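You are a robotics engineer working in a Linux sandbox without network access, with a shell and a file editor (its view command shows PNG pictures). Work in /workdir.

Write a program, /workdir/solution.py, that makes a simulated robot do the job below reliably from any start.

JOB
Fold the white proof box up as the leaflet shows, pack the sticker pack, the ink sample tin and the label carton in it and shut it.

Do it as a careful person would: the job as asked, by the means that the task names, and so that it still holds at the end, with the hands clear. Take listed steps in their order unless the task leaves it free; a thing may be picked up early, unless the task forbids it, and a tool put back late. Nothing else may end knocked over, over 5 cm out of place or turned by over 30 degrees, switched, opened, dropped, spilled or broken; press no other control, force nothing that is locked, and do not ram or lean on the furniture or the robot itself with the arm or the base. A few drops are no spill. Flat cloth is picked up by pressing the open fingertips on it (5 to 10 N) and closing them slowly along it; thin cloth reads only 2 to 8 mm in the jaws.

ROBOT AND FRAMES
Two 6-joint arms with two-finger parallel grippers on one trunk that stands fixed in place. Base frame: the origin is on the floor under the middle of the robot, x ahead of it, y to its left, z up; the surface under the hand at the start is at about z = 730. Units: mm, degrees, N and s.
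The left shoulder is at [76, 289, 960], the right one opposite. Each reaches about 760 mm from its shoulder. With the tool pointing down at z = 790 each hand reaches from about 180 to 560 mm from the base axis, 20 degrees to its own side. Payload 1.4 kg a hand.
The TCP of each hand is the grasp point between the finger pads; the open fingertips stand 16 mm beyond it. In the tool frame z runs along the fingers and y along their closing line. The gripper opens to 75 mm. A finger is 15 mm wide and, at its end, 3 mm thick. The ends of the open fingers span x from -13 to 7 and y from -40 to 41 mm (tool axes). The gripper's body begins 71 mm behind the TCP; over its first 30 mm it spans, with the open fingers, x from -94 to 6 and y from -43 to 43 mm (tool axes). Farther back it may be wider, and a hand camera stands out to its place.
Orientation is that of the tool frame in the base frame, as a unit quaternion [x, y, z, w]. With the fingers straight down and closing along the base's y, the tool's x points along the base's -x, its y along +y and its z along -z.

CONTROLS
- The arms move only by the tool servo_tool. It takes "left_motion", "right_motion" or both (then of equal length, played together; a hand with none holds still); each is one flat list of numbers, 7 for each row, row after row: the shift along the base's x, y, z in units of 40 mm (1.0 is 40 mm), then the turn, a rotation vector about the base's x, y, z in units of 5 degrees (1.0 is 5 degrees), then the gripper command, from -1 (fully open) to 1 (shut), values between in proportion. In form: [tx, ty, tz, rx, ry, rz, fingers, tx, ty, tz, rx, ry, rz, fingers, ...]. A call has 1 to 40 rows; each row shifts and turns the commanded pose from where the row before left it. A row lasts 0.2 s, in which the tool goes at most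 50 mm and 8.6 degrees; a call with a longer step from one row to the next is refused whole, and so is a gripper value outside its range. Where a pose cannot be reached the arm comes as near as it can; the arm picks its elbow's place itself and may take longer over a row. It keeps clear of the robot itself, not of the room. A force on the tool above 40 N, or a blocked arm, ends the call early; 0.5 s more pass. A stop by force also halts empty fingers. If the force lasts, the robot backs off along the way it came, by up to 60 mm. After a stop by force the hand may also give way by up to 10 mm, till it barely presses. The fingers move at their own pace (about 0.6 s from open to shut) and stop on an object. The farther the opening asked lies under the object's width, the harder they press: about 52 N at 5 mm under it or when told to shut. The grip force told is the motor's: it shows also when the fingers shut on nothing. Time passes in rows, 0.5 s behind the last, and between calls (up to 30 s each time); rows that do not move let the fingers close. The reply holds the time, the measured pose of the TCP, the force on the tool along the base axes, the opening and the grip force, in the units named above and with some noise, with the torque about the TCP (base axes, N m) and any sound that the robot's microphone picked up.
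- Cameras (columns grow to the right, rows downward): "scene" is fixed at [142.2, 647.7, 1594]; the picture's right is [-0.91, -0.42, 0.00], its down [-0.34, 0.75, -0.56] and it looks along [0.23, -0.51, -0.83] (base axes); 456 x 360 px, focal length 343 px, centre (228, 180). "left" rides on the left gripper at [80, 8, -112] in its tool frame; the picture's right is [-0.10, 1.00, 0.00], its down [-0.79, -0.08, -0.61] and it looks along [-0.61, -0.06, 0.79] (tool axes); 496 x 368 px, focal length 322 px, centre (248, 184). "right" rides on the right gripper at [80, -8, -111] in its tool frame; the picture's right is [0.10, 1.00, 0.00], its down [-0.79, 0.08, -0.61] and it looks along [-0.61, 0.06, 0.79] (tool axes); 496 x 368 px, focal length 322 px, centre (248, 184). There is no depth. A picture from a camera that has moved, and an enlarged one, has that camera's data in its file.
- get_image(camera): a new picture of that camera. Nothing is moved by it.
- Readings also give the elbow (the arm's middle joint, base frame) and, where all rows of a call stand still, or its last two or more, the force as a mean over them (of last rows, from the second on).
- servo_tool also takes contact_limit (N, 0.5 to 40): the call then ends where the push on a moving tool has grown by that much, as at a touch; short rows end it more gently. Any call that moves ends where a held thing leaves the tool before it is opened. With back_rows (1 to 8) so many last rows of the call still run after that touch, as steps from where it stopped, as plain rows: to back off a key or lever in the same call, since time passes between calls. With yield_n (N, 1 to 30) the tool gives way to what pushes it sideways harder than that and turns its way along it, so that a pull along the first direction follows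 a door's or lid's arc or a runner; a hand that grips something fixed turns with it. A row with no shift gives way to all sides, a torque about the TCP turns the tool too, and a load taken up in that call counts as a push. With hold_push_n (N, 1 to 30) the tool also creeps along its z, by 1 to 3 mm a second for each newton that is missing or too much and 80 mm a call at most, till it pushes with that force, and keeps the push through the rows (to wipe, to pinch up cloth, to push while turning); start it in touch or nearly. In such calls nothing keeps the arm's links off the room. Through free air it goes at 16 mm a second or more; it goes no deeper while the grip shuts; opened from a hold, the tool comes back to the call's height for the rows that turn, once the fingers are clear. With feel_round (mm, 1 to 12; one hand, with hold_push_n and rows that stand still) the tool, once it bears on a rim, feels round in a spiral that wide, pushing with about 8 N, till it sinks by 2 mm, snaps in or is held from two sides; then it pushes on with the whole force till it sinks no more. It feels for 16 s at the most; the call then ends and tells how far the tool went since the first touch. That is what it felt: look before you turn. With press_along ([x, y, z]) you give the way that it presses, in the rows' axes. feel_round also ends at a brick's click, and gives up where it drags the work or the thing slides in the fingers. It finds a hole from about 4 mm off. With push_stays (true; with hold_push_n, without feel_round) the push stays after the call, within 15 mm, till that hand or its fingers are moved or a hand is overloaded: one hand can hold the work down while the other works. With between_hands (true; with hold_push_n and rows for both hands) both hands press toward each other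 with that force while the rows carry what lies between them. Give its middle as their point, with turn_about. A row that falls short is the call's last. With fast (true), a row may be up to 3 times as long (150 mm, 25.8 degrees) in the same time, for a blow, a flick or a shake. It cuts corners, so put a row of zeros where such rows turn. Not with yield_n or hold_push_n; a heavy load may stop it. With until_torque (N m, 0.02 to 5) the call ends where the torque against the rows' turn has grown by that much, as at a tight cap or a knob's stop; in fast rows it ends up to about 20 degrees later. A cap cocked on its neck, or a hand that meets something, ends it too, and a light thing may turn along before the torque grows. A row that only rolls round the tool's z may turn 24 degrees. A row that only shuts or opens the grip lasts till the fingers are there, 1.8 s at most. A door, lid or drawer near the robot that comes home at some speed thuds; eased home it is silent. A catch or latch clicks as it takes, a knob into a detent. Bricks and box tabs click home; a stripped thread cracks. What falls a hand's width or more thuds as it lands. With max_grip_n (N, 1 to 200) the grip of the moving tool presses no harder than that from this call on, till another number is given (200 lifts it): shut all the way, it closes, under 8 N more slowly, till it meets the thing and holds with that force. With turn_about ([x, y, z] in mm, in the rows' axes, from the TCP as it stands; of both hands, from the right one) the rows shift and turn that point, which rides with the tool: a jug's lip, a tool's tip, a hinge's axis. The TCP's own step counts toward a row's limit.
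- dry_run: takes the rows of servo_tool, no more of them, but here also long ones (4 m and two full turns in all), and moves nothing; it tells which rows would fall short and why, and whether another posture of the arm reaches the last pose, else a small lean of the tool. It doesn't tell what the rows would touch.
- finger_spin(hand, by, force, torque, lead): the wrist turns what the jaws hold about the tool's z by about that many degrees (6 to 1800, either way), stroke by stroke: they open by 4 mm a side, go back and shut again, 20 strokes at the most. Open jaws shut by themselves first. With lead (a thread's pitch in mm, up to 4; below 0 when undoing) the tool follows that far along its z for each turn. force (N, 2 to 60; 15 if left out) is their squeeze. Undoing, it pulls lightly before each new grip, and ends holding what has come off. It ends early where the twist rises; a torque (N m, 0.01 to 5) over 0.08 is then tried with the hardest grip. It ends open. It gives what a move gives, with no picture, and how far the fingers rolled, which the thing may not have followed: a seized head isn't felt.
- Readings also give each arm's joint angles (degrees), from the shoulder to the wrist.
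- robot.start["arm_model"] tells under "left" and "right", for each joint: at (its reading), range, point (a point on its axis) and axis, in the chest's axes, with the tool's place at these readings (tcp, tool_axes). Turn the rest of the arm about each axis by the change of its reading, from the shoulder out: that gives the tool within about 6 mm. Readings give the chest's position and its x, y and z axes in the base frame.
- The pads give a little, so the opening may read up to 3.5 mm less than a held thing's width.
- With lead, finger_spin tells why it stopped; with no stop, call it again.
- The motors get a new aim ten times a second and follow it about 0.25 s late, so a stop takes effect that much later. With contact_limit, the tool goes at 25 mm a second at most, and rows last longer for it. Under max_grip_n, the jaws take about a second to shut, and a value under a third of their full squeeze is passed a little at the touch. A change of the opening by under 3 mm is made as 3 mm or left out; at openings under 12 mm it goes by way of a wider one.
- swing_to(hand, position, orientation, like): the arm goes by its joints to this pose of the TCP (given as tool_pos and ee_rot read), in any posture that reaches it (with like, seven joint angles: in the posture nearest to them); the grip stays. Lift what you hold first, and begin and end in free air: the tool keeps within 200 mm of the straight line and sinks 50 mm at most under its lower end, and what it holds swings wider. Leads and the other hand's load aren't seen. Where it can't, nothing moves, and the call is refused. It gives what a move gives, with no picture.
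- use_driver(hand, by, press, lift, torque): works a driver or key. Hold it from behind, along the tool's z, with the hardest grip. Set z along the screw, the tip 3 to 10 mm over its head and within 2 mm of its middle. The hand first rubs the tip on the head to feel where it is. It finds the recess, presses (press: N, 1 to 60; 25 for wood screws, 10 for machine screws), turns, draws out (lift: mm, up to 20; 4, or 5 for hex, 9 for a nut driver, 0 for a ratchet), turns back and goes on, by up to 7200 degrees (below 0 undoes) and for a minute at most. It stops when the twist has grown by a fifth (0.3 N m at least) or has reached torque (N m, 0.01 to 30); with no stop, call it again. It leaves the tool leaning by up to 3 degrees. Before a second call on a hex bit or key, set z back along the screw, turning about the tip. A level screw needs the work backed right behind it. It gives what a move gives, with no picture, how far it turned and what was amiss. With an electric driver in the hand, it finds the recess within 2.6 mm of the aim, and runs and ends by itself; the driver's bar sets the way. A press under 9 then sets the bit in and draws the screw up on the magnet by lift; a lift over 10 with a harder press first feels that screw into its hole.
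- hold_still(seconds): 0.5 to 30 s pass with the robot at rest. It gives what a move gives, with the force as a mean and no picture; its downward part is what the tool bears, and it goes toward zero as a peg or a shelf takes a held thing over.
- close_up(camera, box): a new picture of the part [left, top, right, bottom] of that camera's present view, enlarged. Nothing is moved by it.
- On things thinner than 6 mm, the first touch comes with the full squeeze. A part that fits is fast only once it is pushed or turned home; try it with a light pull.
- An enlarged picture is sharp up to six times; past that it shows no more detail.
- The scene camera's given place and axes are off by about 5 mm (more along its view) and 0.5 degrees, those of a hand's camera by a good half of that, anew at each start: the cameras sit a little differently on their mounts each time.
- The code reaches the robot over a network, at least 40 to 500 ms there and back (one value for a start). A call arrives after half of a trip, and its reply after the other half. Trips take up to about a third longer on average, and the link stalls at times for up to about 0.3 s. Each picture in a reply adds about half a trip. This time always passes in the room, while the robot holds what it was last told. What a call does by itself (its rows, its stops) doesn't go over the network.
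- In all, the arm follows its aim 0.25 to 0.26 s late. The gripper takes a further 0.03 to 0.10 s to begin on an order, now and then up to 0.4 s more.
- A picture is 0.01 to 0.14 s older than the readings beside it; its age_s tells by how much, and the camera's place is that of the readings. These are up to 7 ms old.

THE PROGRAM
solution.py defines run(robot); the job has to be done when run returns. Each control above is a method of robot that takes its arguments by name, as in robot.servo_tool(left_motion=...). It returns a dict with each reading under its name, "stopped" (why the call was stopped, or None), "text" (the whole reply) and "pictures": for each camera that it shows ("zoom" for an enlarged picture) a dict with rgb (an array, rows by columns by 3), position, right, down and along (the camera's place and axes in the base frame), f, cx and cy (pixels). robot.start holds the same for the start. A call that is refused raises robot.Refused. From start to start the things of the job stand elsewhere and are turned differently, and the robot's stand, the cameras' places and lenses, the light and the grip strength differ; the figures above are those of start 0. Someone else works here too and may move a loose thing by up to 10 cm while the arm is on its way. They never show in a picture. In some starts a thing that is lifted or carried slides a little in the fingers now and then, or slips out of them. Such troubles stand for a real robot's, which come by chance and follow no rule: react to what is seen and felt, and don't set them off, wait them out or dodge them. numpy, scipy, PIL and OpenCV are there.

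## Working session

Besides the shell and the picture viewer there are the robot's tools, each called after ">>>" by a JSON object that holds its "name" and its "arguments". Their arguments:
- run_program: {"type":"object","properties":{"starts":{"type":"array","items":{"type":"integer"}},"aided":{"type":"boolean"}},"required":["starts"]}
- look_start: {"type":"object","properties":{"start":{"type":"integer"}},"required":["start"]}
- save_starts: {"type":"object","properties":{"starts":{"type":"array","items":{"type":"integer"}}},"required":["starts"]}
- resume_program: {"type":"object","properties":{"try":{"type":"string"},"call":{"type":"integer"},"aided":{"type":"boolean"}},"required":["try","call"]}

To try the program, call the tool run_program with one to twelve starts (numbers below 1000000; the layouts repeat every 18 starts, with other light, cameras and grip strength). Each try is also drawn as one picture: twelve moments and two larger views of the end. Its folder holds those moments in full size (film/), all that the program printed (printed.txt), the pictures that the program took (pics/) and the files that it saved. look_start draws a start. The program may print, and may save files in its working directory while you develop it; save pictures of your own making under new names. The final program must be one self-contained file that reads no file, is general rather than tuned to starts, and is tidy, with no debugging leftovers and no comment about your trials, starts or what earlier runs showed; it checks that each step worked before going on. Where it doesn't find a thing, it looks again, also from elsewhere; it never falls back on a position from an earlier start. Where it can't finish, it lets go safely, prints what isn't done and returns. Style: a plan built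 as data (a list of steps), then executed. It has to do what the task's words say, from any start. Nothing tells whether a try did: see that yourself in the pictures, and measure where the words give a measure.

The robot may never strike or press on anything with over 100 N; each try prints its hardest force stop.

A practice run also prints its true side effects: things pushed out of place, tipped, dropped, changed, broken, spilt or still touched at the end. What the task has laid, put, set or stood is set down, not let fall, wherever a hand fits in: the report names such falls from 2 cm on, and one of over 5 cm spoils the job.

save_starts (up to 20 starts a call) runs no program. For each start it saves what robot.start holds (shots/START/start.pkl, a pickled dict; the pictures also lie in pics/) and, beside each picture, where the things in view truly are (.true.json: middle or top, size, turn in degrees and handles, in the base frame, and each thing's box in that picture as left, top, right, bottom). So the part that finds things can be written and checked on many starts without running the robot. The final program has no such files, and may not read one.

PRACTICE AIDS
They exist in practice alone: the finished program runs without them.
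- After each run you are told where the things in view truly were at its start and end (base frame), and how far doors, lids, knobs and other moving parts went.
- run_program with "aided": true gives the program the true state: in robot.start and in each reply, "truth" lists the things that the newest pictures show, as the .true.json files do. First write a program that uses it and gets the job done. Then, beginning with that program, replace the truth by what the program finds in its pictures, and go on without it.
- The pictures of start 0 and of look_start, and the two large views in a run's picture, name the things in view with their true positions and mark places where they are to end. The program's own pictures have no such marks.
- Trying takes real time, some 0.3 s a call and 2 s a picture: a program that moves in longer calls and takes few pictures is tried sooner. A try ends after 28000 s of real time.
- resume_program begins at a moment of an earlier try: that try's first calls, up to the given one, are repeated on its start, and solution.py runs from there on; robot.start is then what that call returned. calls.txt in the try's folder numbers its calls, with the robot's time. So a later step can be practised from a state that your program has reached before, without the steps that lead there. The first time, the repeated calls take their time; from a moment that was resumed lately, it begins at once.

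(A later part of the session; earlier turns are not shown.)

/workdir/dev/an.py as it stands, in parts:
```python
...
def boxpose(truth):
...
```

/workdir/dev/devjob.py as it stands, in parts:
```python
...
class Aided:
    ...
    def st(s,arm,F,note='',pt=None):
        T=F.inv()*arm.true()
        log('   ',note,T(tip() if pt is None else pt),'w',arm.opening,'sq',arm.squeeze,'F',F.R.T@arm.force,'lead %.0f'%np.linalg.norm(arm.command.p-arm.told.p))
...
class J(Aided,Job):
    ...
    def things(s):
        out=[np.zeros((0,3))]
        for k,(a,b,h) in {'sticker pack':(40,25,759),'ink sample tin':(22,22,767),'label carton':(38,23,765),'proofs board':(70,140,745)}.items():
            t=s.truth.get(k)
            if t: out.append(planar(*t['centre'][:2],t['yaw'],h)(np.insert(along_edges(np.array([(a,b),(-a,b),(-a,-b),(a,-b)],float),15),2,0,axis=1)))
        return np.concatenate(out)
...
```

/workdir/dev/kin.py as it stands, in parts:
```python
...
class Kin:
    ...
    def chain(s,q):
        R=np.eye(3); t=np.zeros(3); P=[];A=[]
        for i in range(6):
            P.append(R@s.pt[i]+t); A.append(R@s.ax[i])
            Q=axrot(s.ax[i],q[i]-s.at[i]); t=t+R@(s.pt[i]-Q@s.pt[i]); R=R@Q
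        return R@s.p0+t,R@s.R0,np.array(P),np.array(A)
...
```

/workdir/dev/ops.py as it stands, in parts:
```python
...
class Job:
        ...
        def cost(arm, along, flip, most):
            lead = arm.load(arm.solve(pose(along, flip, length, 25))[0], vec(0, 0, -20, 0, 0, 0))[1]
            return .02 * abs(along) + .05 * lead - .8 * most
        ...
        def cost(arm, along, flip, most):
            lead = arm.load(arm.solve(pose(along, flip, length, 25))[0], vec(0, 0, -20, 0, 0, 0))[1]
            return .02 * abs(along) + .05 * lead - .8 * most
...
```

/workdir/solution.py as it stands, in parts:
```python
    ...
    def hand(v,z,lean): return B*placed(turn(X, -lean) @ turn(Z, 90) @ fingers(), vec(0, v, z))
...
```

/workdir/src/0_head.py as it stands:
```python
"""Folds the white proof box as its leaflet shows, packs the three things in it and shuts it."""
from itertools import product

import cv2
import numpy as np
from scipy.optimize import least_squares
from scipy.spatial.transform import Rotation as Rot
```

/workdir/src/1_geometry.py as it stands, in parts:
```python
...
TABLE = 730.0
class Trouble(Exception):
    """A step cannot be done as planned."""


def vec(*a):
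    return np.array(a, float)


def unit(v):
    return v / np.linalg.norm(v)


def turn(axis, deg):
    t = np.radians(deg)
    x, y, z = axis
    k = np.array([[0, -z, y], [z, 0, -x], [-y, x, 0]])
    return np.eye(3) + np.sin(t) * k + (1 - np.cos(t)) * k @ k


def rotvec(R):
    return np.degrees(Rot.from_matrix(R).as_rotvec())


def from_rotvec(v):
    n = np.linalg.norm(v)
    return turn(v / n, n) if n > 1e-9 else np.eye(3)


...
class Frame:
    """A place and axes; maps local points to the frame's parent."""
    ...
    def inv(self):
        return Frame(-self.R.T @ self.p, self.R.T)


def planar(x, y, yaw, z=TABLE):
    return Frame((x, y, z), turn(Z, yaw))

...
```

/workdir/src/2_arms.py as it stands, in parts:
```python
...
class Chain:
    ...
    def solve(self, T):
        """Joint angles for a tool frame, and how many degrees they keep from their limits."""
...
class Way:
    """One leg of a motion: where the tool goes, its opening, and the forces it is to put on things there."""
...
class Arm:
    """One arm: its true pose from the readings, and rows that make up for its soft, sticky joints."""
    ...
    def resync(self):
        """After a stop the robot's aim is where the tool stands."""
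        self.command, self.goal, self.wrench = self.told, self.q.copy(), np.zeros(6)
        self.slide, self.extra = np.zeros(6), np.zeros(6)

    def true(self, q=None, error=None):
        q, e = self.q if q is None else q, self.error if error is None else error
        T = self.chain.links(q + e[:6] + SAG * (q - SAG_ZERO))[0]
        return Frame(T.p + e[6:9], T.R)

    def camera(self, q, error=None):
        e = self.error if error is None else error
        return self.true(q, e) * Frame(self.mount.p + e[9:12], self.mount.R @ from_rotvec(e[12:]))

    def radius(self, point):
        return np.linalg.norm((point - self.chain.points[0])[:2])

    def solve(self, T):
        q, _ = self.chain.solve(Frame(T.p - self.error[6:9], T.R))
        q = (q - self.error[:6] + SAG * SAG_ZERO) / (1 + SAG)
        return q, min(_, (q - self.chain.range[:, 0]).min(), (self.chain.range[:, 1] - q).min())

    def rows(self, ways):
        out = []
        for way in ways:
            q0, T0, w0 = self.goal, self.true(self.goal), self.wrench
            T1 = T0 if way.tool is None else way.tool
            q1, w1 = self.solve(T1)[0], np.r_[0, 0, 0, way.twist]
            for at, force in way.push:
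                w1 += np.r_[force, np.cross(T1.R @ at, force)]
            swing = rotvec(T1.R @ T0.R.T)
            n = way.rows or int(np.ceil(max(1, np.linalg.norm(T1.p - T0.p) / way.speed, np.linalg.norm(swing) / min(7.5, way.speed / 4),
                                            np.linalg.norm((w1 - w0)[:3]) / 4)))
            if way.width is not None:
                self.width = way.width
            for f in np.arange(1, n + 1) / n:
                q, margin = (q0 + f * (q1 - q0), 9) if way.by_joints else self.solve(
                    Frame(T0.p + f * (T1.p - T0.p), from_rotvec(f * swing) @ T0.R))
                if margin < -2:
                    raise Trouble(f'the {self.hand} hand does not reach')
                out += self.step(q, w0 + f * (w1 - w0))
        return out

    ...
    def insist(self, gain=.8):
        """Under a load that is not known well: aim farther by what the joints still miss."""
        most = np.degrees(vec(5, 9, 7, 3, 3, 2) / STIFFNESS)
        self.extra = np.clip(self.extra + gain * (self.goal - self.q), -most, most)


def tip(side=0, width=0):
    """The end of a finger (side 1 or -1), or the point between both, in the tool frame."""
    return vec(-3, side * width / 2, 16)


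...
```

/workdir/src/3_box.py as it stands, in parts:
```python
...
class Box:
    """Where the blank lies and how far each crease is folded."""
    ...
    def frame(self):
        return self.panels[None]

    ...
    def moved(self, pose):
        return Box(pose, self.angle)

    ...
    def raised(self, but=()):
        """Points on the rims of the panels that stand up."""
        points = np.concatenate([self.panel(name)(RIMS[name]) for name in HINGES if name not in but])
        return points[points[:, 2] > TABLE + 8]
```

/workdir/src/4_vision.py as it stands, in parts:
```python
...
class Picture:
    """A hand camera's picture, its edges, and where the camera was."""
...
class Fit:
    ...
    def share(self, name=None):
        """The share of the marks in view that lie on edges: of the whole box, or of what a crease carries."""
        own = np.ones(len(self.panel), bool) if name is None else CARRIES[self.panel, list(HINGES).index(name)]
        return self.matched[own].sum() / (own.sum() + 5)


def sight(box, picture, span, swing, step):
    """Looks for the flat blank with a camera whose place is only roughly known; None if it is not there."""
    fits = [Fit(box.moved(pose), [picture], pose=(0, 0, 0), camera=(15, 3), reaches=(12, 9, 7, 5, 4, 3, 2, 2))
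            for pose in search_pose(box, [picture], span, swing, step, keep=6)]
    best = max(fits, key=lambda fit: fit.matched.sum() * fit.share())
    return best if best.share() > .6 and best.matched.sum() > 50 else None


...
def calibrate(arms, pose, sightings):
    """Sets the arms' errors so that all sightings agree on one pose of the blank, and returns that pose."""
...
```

```bash
cd /workdir; cat > src/5_hands.py <<'E'
# ---------------------------------------------------------------- moving the hands

OPEN = 75
DOWN = np.diag([-1., 1, -1])
PARK = {'left': (290, 480, 900), 'right': (250, -430, 900)}
HULL = np.array([(-44, 0, -90, 62), (-44, 0, -135, 52), (-44, 0, -175, 48), (80, 0, -112, 34), (30, 0, -110, 30), (-20, 0, -40, 34)], float)
BLOCKS = np.array([[(-94, -43, -101), (6, 43, -71)], [(-80, -38, -200), (-8, 38, -101)],
                   [(0, -12, -125), (70, 12, -100)], [(62, -24, -140), (106, 24, -98)]], float)
CORNERS = np.array([c for low, high in BLOCKS for c in product(*zip(low, high))])


def fingers(tilt=0, lean=0, flip=1):
    """Tool axes in a crease's frame: fingers down, closing across the crease, leaned along it, then tilted inward."""
    return turn(Y, -tilt) @ turn(X, lean) @ np.array([flip * Y, flip * X, -Z]).T


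def spheres(arm, q):
    """Balls that cover the arm and its hand."""
    T, P, _ = arm.chain.links(q)
    links = [(*(P[i] + f * (P[i + 1] - P[i])), 42) for i in (1, 2) for f in np.linspace(.2, 1, 5)]
    return np.r_[np.c_[T(HULL[:, :3]), HULL[:, 3]], links]


def gap(A, B):
    return (np.linalg.norm(A[:, None, :3] - B[:, :3], axis=2) - A[:, None, 3] - B[:, 3]).min()


def trunk_gap(balls):
    outside = np.maximum(np.abs(balls[:, :3] - (46, 0, 857)) - (116, 432, 18), 0)
    return (np.linalg.norm(outside, axis=1) - balls[:, 3]).min()


def room(T, points):
    """How far the hand's body and camera keep from the table and from these points."""
    local = T.inv()(points)[:, None]
    outside = np.linalg.norm(np.maximum(np.maximum(BLOCKS[:, 0] - local, local - BLOCKS[:, 1]), 0), axis=2)
    return min(outside.min(initial=99), T(CORNERS)[:, 2].min() - TABLE)


def lowest(T):
    return T(np.r_[CORNERS, [tip(1, OPEN), tip(-1, OPEN)]])[:, 2].min() - TABLE


def flat(rows):
    return [float(x) for row in rows for x in row]


class Hands:
    """Both arms: playing motions, and choosing poses that they reach."""

    def __init__(self, robot):
        self.robot = robot
        self.left, self.right = self.arms = [Arm(robot.start, hand) for hand in ('left', 'right')]
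        self.box, self.things, self.sounds = Box((420, 100, 0)), np.zeros((0, 3)), ''

    def other(self, arm):
        return self.left if arm is self.right else self.right

    def read(self, reply):
        self.sounds += ''.join(re.findall('heard:.*', reply['text']))
        for arm in self.arms:
            arm.read(reply)
        return reply['text']

    def play(self, *parts, **options):
        """Runs (arm, ways) pairs together; tells whether they ran to their end."""
        aims = {arm: arm.command for arm, _ in parts}
        rows = {arm: arm.rows(ways) for arm, ways in parts}
        n = max(map(len, rows.values()))
        rows = {arm: r + [[0] * 6 + r[-1][6:]] * (n - len(r)) for arm, r in rows.items()}
        for i in range(0, n, 40):
            text = self.read(self.robot.servo_tool(**{arm.hand + '_motion': flat(r[i:i + 40]) for arm, r in rows.items()}, **options))
            short = re.search(r'out of reach.*?row (\d+)', text)
            if 'the commanded pose is now the measured one' in text:
                for arm in rows:
                    arm.resync()
                return False
            if short:
                for arm in rows:
                    arm.lose(aims[arm], rows[arm][:i + int(short[1])])
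                return False
        return True

    def move(self, arm, *ways, **options):
        return self.play((arm, ways), **options)

    def wait(self, seconds):
        self.read(self.robot.hold_still(seconds=seconds))

    def settle(self, arm, T, tolerance, tries=3):
        """Aims farther as long as the fingertips fall short of a tool frame."""
        for _ in range(tries):
            if arm.miss(T) < tolerance:
                break
            arm.insist()
            self.move(arm, Way(T, rows=1))

    def track(self, arm, T, width=None, tolerance=2.5, speed=10, **options):
        """Goes to a tool frame against a load that is not known."""
        self.move(arm, Way(T, width, speed=speed), **options)
        self.settle(arm, T, tolerance)

    def over(self, arm, T, height):
        """Tool frames from above the hand to above T, along which it passes at that height."""
        for extra in range(0, 121, 15):
            up = []
            for F in (arm.true(), T):
                rise = max(0, height + extra - lowest(F))
                up.append(next((U for f in (1, .75, .5) for U in [F.shifted(f * rise * Z)] if arm.solve(U)[1] > 0), F))
            q0, q1 = (arm.solve(U)[0] for U in up)
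            between = [arm.true(q0 + f * (q1 - q0)) for f in np.linspace(0, 1, 8)[1:-1]]
            if min(map(lowest, between)) > height - 8:
                break
        return up[0], *between, up[1]

    def anchor(self, arm):
        """Sets the robot's aim anew where a row that fell short has left it in doubt."""
        T = arm.told
        try:
            self.read(self.robot.swing_to(hand=arm.hand, position=flat([T.p]), orientation=flat([Rot.from_matrix(T.R).as_quat()])))
        except self.robot.Refused:
            return
        arm.resync()
        arm.command = T

    def travel(self, arm, T, width=None, height=0, tolerance=.8):
        """Up, over the box and down to a tool frame."""
        height = max(height, self.box.height() + 16)
        for _ in range(2):
            first, *_, last = self.over(arm, T, height)
            arm.extra[:] = 0
            if arm.lost:
                self.move(arm, Way(first, speed=30))
                self.anchor(arm)
            if self.move(arm, Way(first, speed=30), Way(last, width, speed=36, by_joints=True), Way(T)):
                return self.settle(arm, T, tolerance)
        raise Trouble(f'the {arm.hand} hand is held up on its way')

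    def park(self, arm):
        T = Frame(PARK[arm.hand], DOWN)
        if arm.miss(T) > 40:
            self.travel(arm, T, tolerance=40)

    def ease(self, arm, poses, points):
        """How comfortably an arm takes these tool frames: degrees from joint limits, or millimetres from things."""
        worst, beside = 12, spheres(self.other(arm), self.other(arm).q)
        for T in poses:
            q, margin = arm.solve(T)
            worst = min(worst, margin)
            if worst < -3:
                return worst - 20
            balls = spheres(arm, q)
            worst = min(worst, room(T, points) - 3, trunk_gap(balls) / 2, gap(balls, beside) / 2)
        return worst

    def passes(self, arm, poses):
        """Asks the robot whether it would go over to these tool frames and through them."""
        rows, last = [], arm.command
        for T in [*self.over(arm, poses[0], self.box.height() + 16), *poses]:
            T = arm.chain.links(arm.solve(T)[0])[0]
            rows.append([*(T.p - last.p) / 40, *rotvec(T.R @ last.R.T) / 5, 0])
            last = T
        try:
            return 'would fall short' not in self.robot.dry_run(**{arm.hand + '_motion': flat(rows)})['text']
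        except self.robot.Refused:
            return False

    def choose(self, arm, options, poses, cost, but=()):
        """The option whose tool frames are taken most comfortably."""
        points = np.r_[self.box.raised(but), self.things]
        rated = [(ease - cost(*option), option) for option in options for ease in [self.ease(arm, poses(*option), points)] if ease > .5]
        for _, option in sorted(rated, key=lambda r: -r[0])[:12]:
            if self.passes(arm, poses(*option)):
                return option
        raise OutOfReach(f'the {arm.hand} hand does not reach')
E
python3 - <<'E'
p='/workdir/src/0_head.py'; s=open(p).read(); s=s.replace("from itertools","import re\nfrom itertools"); open(p,'w').write(s)
p='/workdir/src/1_geometry.py'; s=open(p).read()
s=s.replace('''    """A step cannot be done as planned."""
''','''    """A step cannot be done as planned."""


class OutOfReach(Trouble):
    """No posture of the arm serves."""
''')
s=s.replace('''        return Frame(-self.R.T @ self.p, self.R.T)
''','''        return Frame(-self.R.T @ self.p, self.R.T)

    def shifted(self, by):
        return Frame(self.p + by, self.R)
''')
open(p,'w').write(s)
p='/workdir/src/2_arms.py'; s=open(p).read()
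s=s.replace('''        self.slide, self.extra = np.zeros(6), np.zeros(6)
''','''        self.slide, self.extra, self.lost = np.zeros(6), np.zeros(6), False

    def lose(self, aim, rows):
        """After a row that fell short the robot's aim lies somewhere near that row's end."""
        self.resync()
        for row in np.array(rows):
            aim = Frame(aim.p + 40 * row[:3], from_rotvec(5 * row[3:6]) @ aim.R)
        self.command, self.lost = aim, True
''')
s=s.replace('''    def radius(self, point):
        return np.linalg.norm((point - self.chain.points[0])[:2])
''','''    def miss(self, T):
        return np.linalg.norm(self.true()(tip()) - T(tip()))
''')
s=s.replace("raise Trouble(f'the {self.hand} hand does not reach')","raise OutOfReach(f'the {self.hand} hand does not reach')")
s=s.replace('''    def rows(self, ways):
        out = []
''','''    def rows(self, ways):
        out, before = [], dict(vars(self))
''').replace('''                if margin < -2:
''','''                if margin < -2:
                    vars(self).update(before)
''')
open(p,'w').write(s)
p='/workdir/src/3_box.py'; s=open(p).read()
s+='''
    def height(self):
        return self.raised()[:, 2].max(initial=TABLE + 52) - TABLE
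'''
open(p,'w').write(s)
E
cat > src/6_eyes.py <<'E'
# ---------------------------------------------------------------- looking

SIGHT = unit(vec(0, -.2, 1))    # in a camera's axes: the part of its picture that the fingers leave free


def viewpoint(arm, target, distance, yaw, pitch=0, lean=0):
    """The tool frame from which the hand's camera looks at a target."""
    R = turn(Z, yaw) @ turn(Y, pitch) @ turn(X, lean) @ DOWN
    return Frame(target - R @ (distance * arm.mount.R @ SIGHT + arm.mount.p), R)


class Eyes(Hands):
    """Taking pictures, and what is learnt from them."""

    def shoot(self, arm):
        reply = self.robot.get_image(camera=arm.hand)
        return Picture(arm, reply['pictures'][arm.hand])

    def view(self, arm, T):
        self.travel(arm, T, 0, tolerance=99)
        self.wait(.5)
        return self.shoot(arm)

    def find_blank(self):
        pictures = [Picture(arm, self.robot.start['pictures'][arm.hand]) for arm in self.arms]
        places = [(self.left, (300, 300, 1000)), (self.right, (300, -200, 1000)), (self.left, (250, 150, 1040))]
        for picture in chain(pictures, (self.view(arm, Frame(place, turn(Y, 15) @ DOWN)) for arm, place in places)):
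            fit = sight(self.box, picture, 250, 180, 10)
            if fit:
                self.box = fit.box
                return
        raise Trouble('the blank is not to be seen')

    def varied_views(self, arm, count=12):
        """Tool frames with the blank in view that differ as much as they can, none of them beyond it."""
        poses, B = [], self.box.frame()
        for u, v, *how in np.random.default_rng(0).uniform((-40, -80, 230, -130, -25, -35), (40, 160, 400, 130, 40, 35), (900, 6)):
            T = viewpoint(arm, B((u, v, 0)), *how)
            corners = T(np.r_[CORNERS, [tip()]])
            if ((T.R @ arm.mount.R @ SIGHT)[2] < -.68 and lowest(T) > 90 and corners[:, 0].max() < B.p[0] + 130 and corners[:, 1].max() < 560
                    and self.ease(arm, [T], self.things) > 8):
                poses.append(T)
        q = np.array([arm.solve(T)[0] for T in poses] + [arm.q])
        apart, picked = np.linalg.norm((q[:, None] - q) * (1, 1, 1, 1, 1, .5), axis=2), [len(poses)]
        for _ in range(min(count, len(poses))):
            picked.append(apart[picked].min(0).argmax())
        last = picked.pop(0)
        while picked:
            last = picked.pop(apart[last, picked].argmin())
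            yield poses[last]

    def learn_arms(self):
        """Learns each arm's errors from many views of the flat blank; returns the pictures."""
        pictures, sightings = [], []
        for arm in self.arms[::-1]:
            self.park(self.other(arm))
            for T in self.varied_views(arm):
                if self.passes(arm, [T]):
                    pictures.append(self.view(arm, T))
                    sightings += filter(None, [sight(self.box, pictures[-1], 64, 10, 4)])
                    if len(sightings) % 4 == 1:
                        self.box = self.box.moved(calibrate(self.arms, self.box.pose, sightings))
            if sum(fit.pictures[0].arm is arm for fit in sightings) < 5:
                raise Trouble(f'the {arm.hand} camera does not see the blank')
        self.box = self.box.moved(calibrate(self.arms, self.box.pose, sightings))
        for picture in pictures:
            picture.camera = picture.arm.camera(picture.q)
        return pictures
E
sed -i 's/from itertools import product/from itertools import chain, product/' src/0_head.py
cat > dev/harness.py <<'E'
"""development harness: logging, truth, checkpoints.  Loaded by a stub solution.py"""
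import sys,os,pickle,traceback,importlib.util,time,inspect
import numpy as np
sys.path.insert(0,'/workdir/dev')
from an import boxpose
np.set_printoptions(precision=1,suppress=True,linewidth=200)
SHORT={'left side':'LS','right side':'RS','front wall':'FW','wall top':'WT','inner wall':'IW','back wall':'BW','lid':'LID','lid flap':'FL','left lid wing':'LW','right lid wing':'RW','left front ear':'LFE','right front ear':'RFE','left back ear':'LBE','right back ear':'RBE'}
def load(path):
    spec=importlib.util.spec_from_file_location('prog',path); P=importlib.util.module_from_spec(spec); sys.modules['prog']=P; spec.loader.exec_module(P); return P
class Tap:
    """counts calls, records pictures and truth"""
    def __init__(s,r): s.r=r; s.n=0; s.start=r.start; s.Refused=r.Refused; s.rec=[]; s.truth={}; s.fresh=set(); s.t=0; s.job=None; s.log=open('log.txt','w'); s.take(r.start)
    def say(s,*a,v=0): print(('    ' if v else '')+' '.join(str(x) for x in a),file=s.log,flush=True)
    def take(s,r):
        if r.get('truth'):
            s.truth.update({t['name']:t for t in r['truth']}); s.fresh={t['name'] for t in r['truth']}
    def pose(s):
        if 'white proof box' not in s.fresh: return None
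        o,y=boxpose([s.truth[k] for k in s.fresh]); return np.array([o[0],o[1],y])
    def angles(s): return {k:s.truth['white proof box '+k]['now'] for k in SHORT if 'white proof box '+k in s.fresh}
    def __getattr__(s,k):
        f=getattr(s.r,k)
        def g(**a):
            s.n+=1; r=f(**a); s.t=r.get('time',s.t)
            if k in('get_image','close_up'):
                s.take(r); j=s.job
                s.rec.append(dict(n=s.n,cam=a['camera'],pic=list(r['pictures'].values())[0],truth=r.get('truth'),q={x.hand:x.q.copy() for x in j.arms},err={x.hand:x.error.copy() for x in j.arms},pose=j.box.pose.copy(),angle=dict(j.box.angle)))
            elif k=='dry_run':
                if 'would fall short' in r['text']: s.say('dry',r['text'][:170],v=1)
            else:
                ex=[l[:170] for l in r['text'].split('\n') if l and not l.startswith(('time','left_','right_','chest','left joints allow','right joints allow','stops so'))]
                if ex: s.say('  !!',s.n,caller(),*ex)
            return r
        return g
def caller():
    out=[]; f=sys._getframe(1)
    while f:
        if f.f_globals.get('__name__') in('prog',) or f.f_code.co_name=='go':
            if f.f_code.co_name not in('play','move','run','<genexpr>'): out.append(f.f_code.co_name)
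        f=f.f_back
    return '<'.join(out[:2])
def instrument(P,tap):
    H=P.Hands; play=H.play; choose=H.choose
    def play2(j,*parts,**o):
        r=play(j,*parts,**o); B=j.box.frame().inv()
        for a,_ in parts:
            tap.say(tap.n,caller(),a.hand[0],B(a.true()(P.tip())),'miss',B.R@(a.true()(P.tip())-a.true(a.goal)(P.tip())),'w',a.opening,'F',np.round(B.R@a.force),v=1)
        return r
    def choose2(j,arm,options,poses,cost,but=()):
        options=list(options)
        try: o=choose(j,arm,options,poses,cost,but)
        except P.Trouble:
            pts=np.r_[j.box.raised(but),j.things]; out=[]; beside=P.spheres(j.other(arm),j.other(arm).q)
            for o in options:
                M=[]
                for T in poses(*o):
                    q,m=arm.solve(T); S=P.spheres(arm,q); M.append([m,P.room(T,pts)-3,P.trunk_gap(S)/2,P.gap(S,beside)/2])
                M=np.array(M); out.append((M.min(),o,M.min(0),M.argmin(0)))
            for r in sorted(out,key=lambda r:-r[0])[:2]: tap.say('  why',caller(),np.array(r[1],float),'ik,room,trunk,other',r[2],r[3])
            raise
        tap.say('choose',caller(),arm.hand[0],np.array(o,float),'ease %.1f'%j.ease(arm,poses(*o),np.r_[j.box.raised(but),j.things]),v=1); return o
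    H.play=play2; H.choose=choose2
    if hasattr(P.Eyes,'look'):
        look=P.Eyes.look
        def look2(j,*a,**k):
            old=dict(j.box.angle); n=len(tap.rec); r=look(j,*a,**k); tp=tap.pose(); ta=tap.angles()
            tap.rec[-1]['after']=(j.box.pose.copy(),dict(j.box.angle))
            tap.say(f'  {caller().split("<")[0]} p{n}-{len(tap.rec)-1} t{tap.t:.0f}',j.box.pose,'' if tp is None else f'e{j.box.pose-tp}','s%.2f'%r.share(),
                    *[f"{v}={j.box.angle[k]:.0f}"+(f"({ta[k]:.0f})" if k in ta else '') for k,v in SHORT.items() if abs(j.box.angle[k]-old[k])>3 or abs(j.box.angle[k]-ta.get(k,j.box.angle[k]))>4])
            return r
        P.Eyes.look=look2
def mark(tap,note=''):
    j=tap.job; pickle.dump(({k:v for k,v in vars(j).items() if k!='robot'},tap.truth),open(f'state_{tap.n}.pkl','wb')); tap.say('==',tap.n,f't{tap.t:.0f}',note)
def drive(P,robot,go,resume=None,cls='Job'):
    tap=Tap(robot); instrument(P,tap); C=getattr(P,cls)
    if resume:
        j=C.__new__(C); d,tap.truth=pickle.load(open(f'/workdir/runs/{resume[0]}/state_{resume[1]}.pkl','rb')); vars(j).update(d); j.robot=tap; tap.n=resume[1]
    else:
        j=C(tap); pickle.dump({k:v for k,v in robot.start.items()},open('start.pkl','wb'))
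    tap.job=j
    try: go(j,tap)
    except Exception: tap.say(traceback.format_exc()[-600:])
    finally: pickle.dump(tap.rec,open('rec.pkl','wb')); tap.say('end',tap.n,f't{tap.t:.0f}')
E
cat > build.py <<'E'
"""build.py            -> solution.py, self-contained
   build.py FILE       -> development stub that runs FILE's go(j, tap) on a snapshot of the sources"""
import glob,sys,os
code='\n\n'.join(open(f).read() for f in sorted(glob.glob('/workdir/src/[0-9]*.py')))
if len(sys.argv)==1:
    open('/workdir/solution.py','w').write(code)
else:
    os.makedirs('/workdir/dev/built',exist_ok=True)
    path='/workdir/dev/built/prog_%03d.py'%len(glob.glob('/workdir/dev/built/prog_*.py')); open(path,'w').write(code)
    open('/workdir/solution.py','w').write(f"import sys; sys.path.insert(0,'/workdir/dev')\nfrom harness import *\nP=load('{path}')\nfrom prog import *\n"+open(sys.argv[1]).read())
E
cat > dev/x_survey.py <<'E'
def run(robot): drive(P,robot,go,cls='Eyes')
def go(j,tap):
    j.find_blank(); tap.say('blank',j.box.pose,tap.pose())
    j.park(j.left)
    for x,y in ((400,-330),(560,-300),(520,-80),(330,-80)):
        T=viewpoint(j.right,vec(x,y,TABLE),420,0,10 if x<450 else -5)
        if j.ease(j.right,[T],j.things)>1: j.view(j.right,T)
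        else: tap.say('no',x,y)
    j.learn_arms(); tap.say('blank',j.box.pose,tap.pose())
    for a in j.arms: tap.say(a.hand,a.error)
    mark(tap)
E
python3 build.py dev/x_survey.py
cat > dev/mock.py <<'E'
import sys,os,pickle,json,runpy; sys.path.insert(0,'/workdir/dev')
import numpy as np
s=int(sys.argv[1]); st=pickle.load(open(f'/workdir/shots/{s}/start.pkl','rb'))
th={}
for c in ['scene','left','right']:
    for t in json.load(open(f'/workdir/shots/{s}/pics/000_{c}.true.json'))['things']: th[t['name']]=t
st['truth']=list(th.values())
os.makedirs('/tmp/mock',exist_ok=True); os.chdir('/tmp/mock')
G=runpy.run_path('/workdir/solution.py'); P=G['P']
import harness
class M:
    start=st
    class Refused(Exception): pass
    def servo_tool(s,**k):
        out=dict(stopped=None,text='',time=0)
        for a in TAP[0].job.arms:
            h=a.hand
            for r in np.reshape(k.get(h+'_motion',[]),(-1,7)): assert np.linalg.norm(r[:3])*40<=50 and np.linalg.norm(r[3:6])*5<=8.6 and abs(r[6])<=1,r
            q=a.goal; T=a.chain.links(q)[0]
            out.update({h+'_tool_pos':T.p,h+'_ee_rot':P.Rot.from_matrix(T.R).as_quat(),h+'_joint angles':np.insert(q,2,0),h+'_contact_force':[0,0,0],h+'_gripper_width':a.width,h+'_wrist_torque':[0,0,0],h+'_gripper_force':0})
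        return out
    def get_image(s,camera): return dict(pictures={camera:st['pictures'][camera]},truth=[])
    def swing_to(s,**k): return s.servo_tool()
    def dry_run(s,**k): return dict(text='',stopped=None)
    def hold_still(s,seconds): return s.servo_tool()
TAP=[]; _i=harness.Tap.__init__
def init(t,r): _i(t,r); TAP.append(t)
harness.Tap.__init__=init
G['run'](M()); print(''.join(l for l in open('log.txt') if not l.startswith('    ') or len(sys.argv)>2 or 'File' in l)[-3000:])
E
time python3 dev/mock.py 13 v
```

```text
blank [360.  50.  -8.] [361.8  59.  -11. ]
    1 travel<park l [-126.2  416.5  154. ] miss [0. 0. 0.] w 74.9 F [0. 0. 0.]
no 400 -330
    2 travel<view r [ 125.3 -346.1  238.5] miss [0. 0. 0.] w 0 F [0. 0. 0.]
    5 travel<view r [  55.1 -133.8  238.5] miss [0. 0. 0.] w 0 F [0. 0. 0.]
no 330 -80
    9 travel<view r [-27.7  73.1 110.2] miss [0. 0. 0.] w 0 F [0. 0. 0.]
    13 travel<view r [-149.1   78.6  149.2] miss [0. 0. 0.] w 0 F [0. 0. 0.]
    17 travel<view r [-101.8  -69.   166.3] miss [0. 0. 0.] w 0 F [0. 0. 0.]
    21 travel<view r [-148.1  -38.3  198.9] miss [0. 0. 0.] w 0 F [0. 0. 0.]
    25 travel<view r [ -7.6  70.4 144.7] miss [0. 0. 0.] w 0 F [0. 0. 0.]
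    29 travel<view r [-10.4 -23.8 100.2] miss [0. 0. 0.] w 0 F [0. 0. 0.]
    33 travel<view r [-37.  -51.8 168.5] miss [0. 0. 0.] w 0 F [0. 0. 0.]
    37 travel<view r [ -60.1 -161.8  141.7] miss [0. 0. 0.] w 0 F [0. 0. 0.]
    41 travel<view r [-117.2  -53.2  129.7] miss [0. 0. 0.] w 0 F [0. 0. 0.]
    45 travel<view r [-32.9  48.3 114.2] miss [0. 0. 0.] w 0 F [0. 0. 0.]
    49 travel<view r [ -13.2 -122.5  155.4] miss [0. 0. 0.] w 0 F [0. 0. 0.]
    53 travel<view r [ -80.5 -182.8  201.4] miss [0. 0. 0.] w 0 F [0. 0. 0.]
Traceback (most recent call last):
  File "/workdir/dev/harness.py", line 81, in drive
    try: go(j,tap)
         ~~^^^^^^^
  File "/workdir/solution.py", line 13, in go
    j.learn_arms(); tap.say('blank',j.box.pose,tap.pose())
    ~~~~~~~~~~~~^^
  File "/workdir/dev/built/prog_000.py", line 832, in learn_arms
    raise Trouble(f'the {arm.hand} camera does not see the blank')
prog.Trouble: the right camera does not see the blank

end 55 t0

real	0m13.176s
user	0m12.183s
sys	0m1.007s
```

```bash
cd /workdir; python3 - <<'E'
p='/workdir/src/6_eyes.py'; s=open(p).read()
s=s.replace('''    def find_blank(self):''','''    def peer(self, arm, target, distance, yaw=0):
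        """A picture of a target, from as near to the wished distance and side as the arm comes."""
        def cost(far, turned, pitch, lean):
            return .05 * abs(far - distance) + .1 * (abs(turned - yaw) + abs(pitch - 10) + abs(lean))
        options = product((distance, .85 * distance), (yaw - 30, yaw, yaw + 30), range(-20, 41, 15), (-20, 0, 20))
        how = self.choose(arm, options, lambda *how: [viewpoint(arm, target, *how)], cost)
        return self.view(arm, viewpoint(arm, target, *how))

    def find_blank(self):''')
open(p,'w').write(s)
p='/workdir/dev/x_survey.py'; s=open(p).read()
a=s.index("    for x,y"); b=s.index("    j.learn")
s=s[:a]+"    for x,y in ((350,-80),(540,-80),(580,-330),(380,-330)): j.peer(j.right,vec(x,y,TABLE),420)\n"+s[b:]
open(p,'w').write(s)
E
python3 build.py dev/x_survey.py; python3 dev/mock.py 13 v | grep choose
```

```text
    choose peer<go r [420.   0.  -5.   0.] ease 12.0
    choose peer<go r [420.   0. -20.   0.] ease 12.0
    choose peer<go r [420.   0. -20.   0.] ease 12.0
    choose peer<go r [420.   0.  -5.   0.] ease 12.0
```

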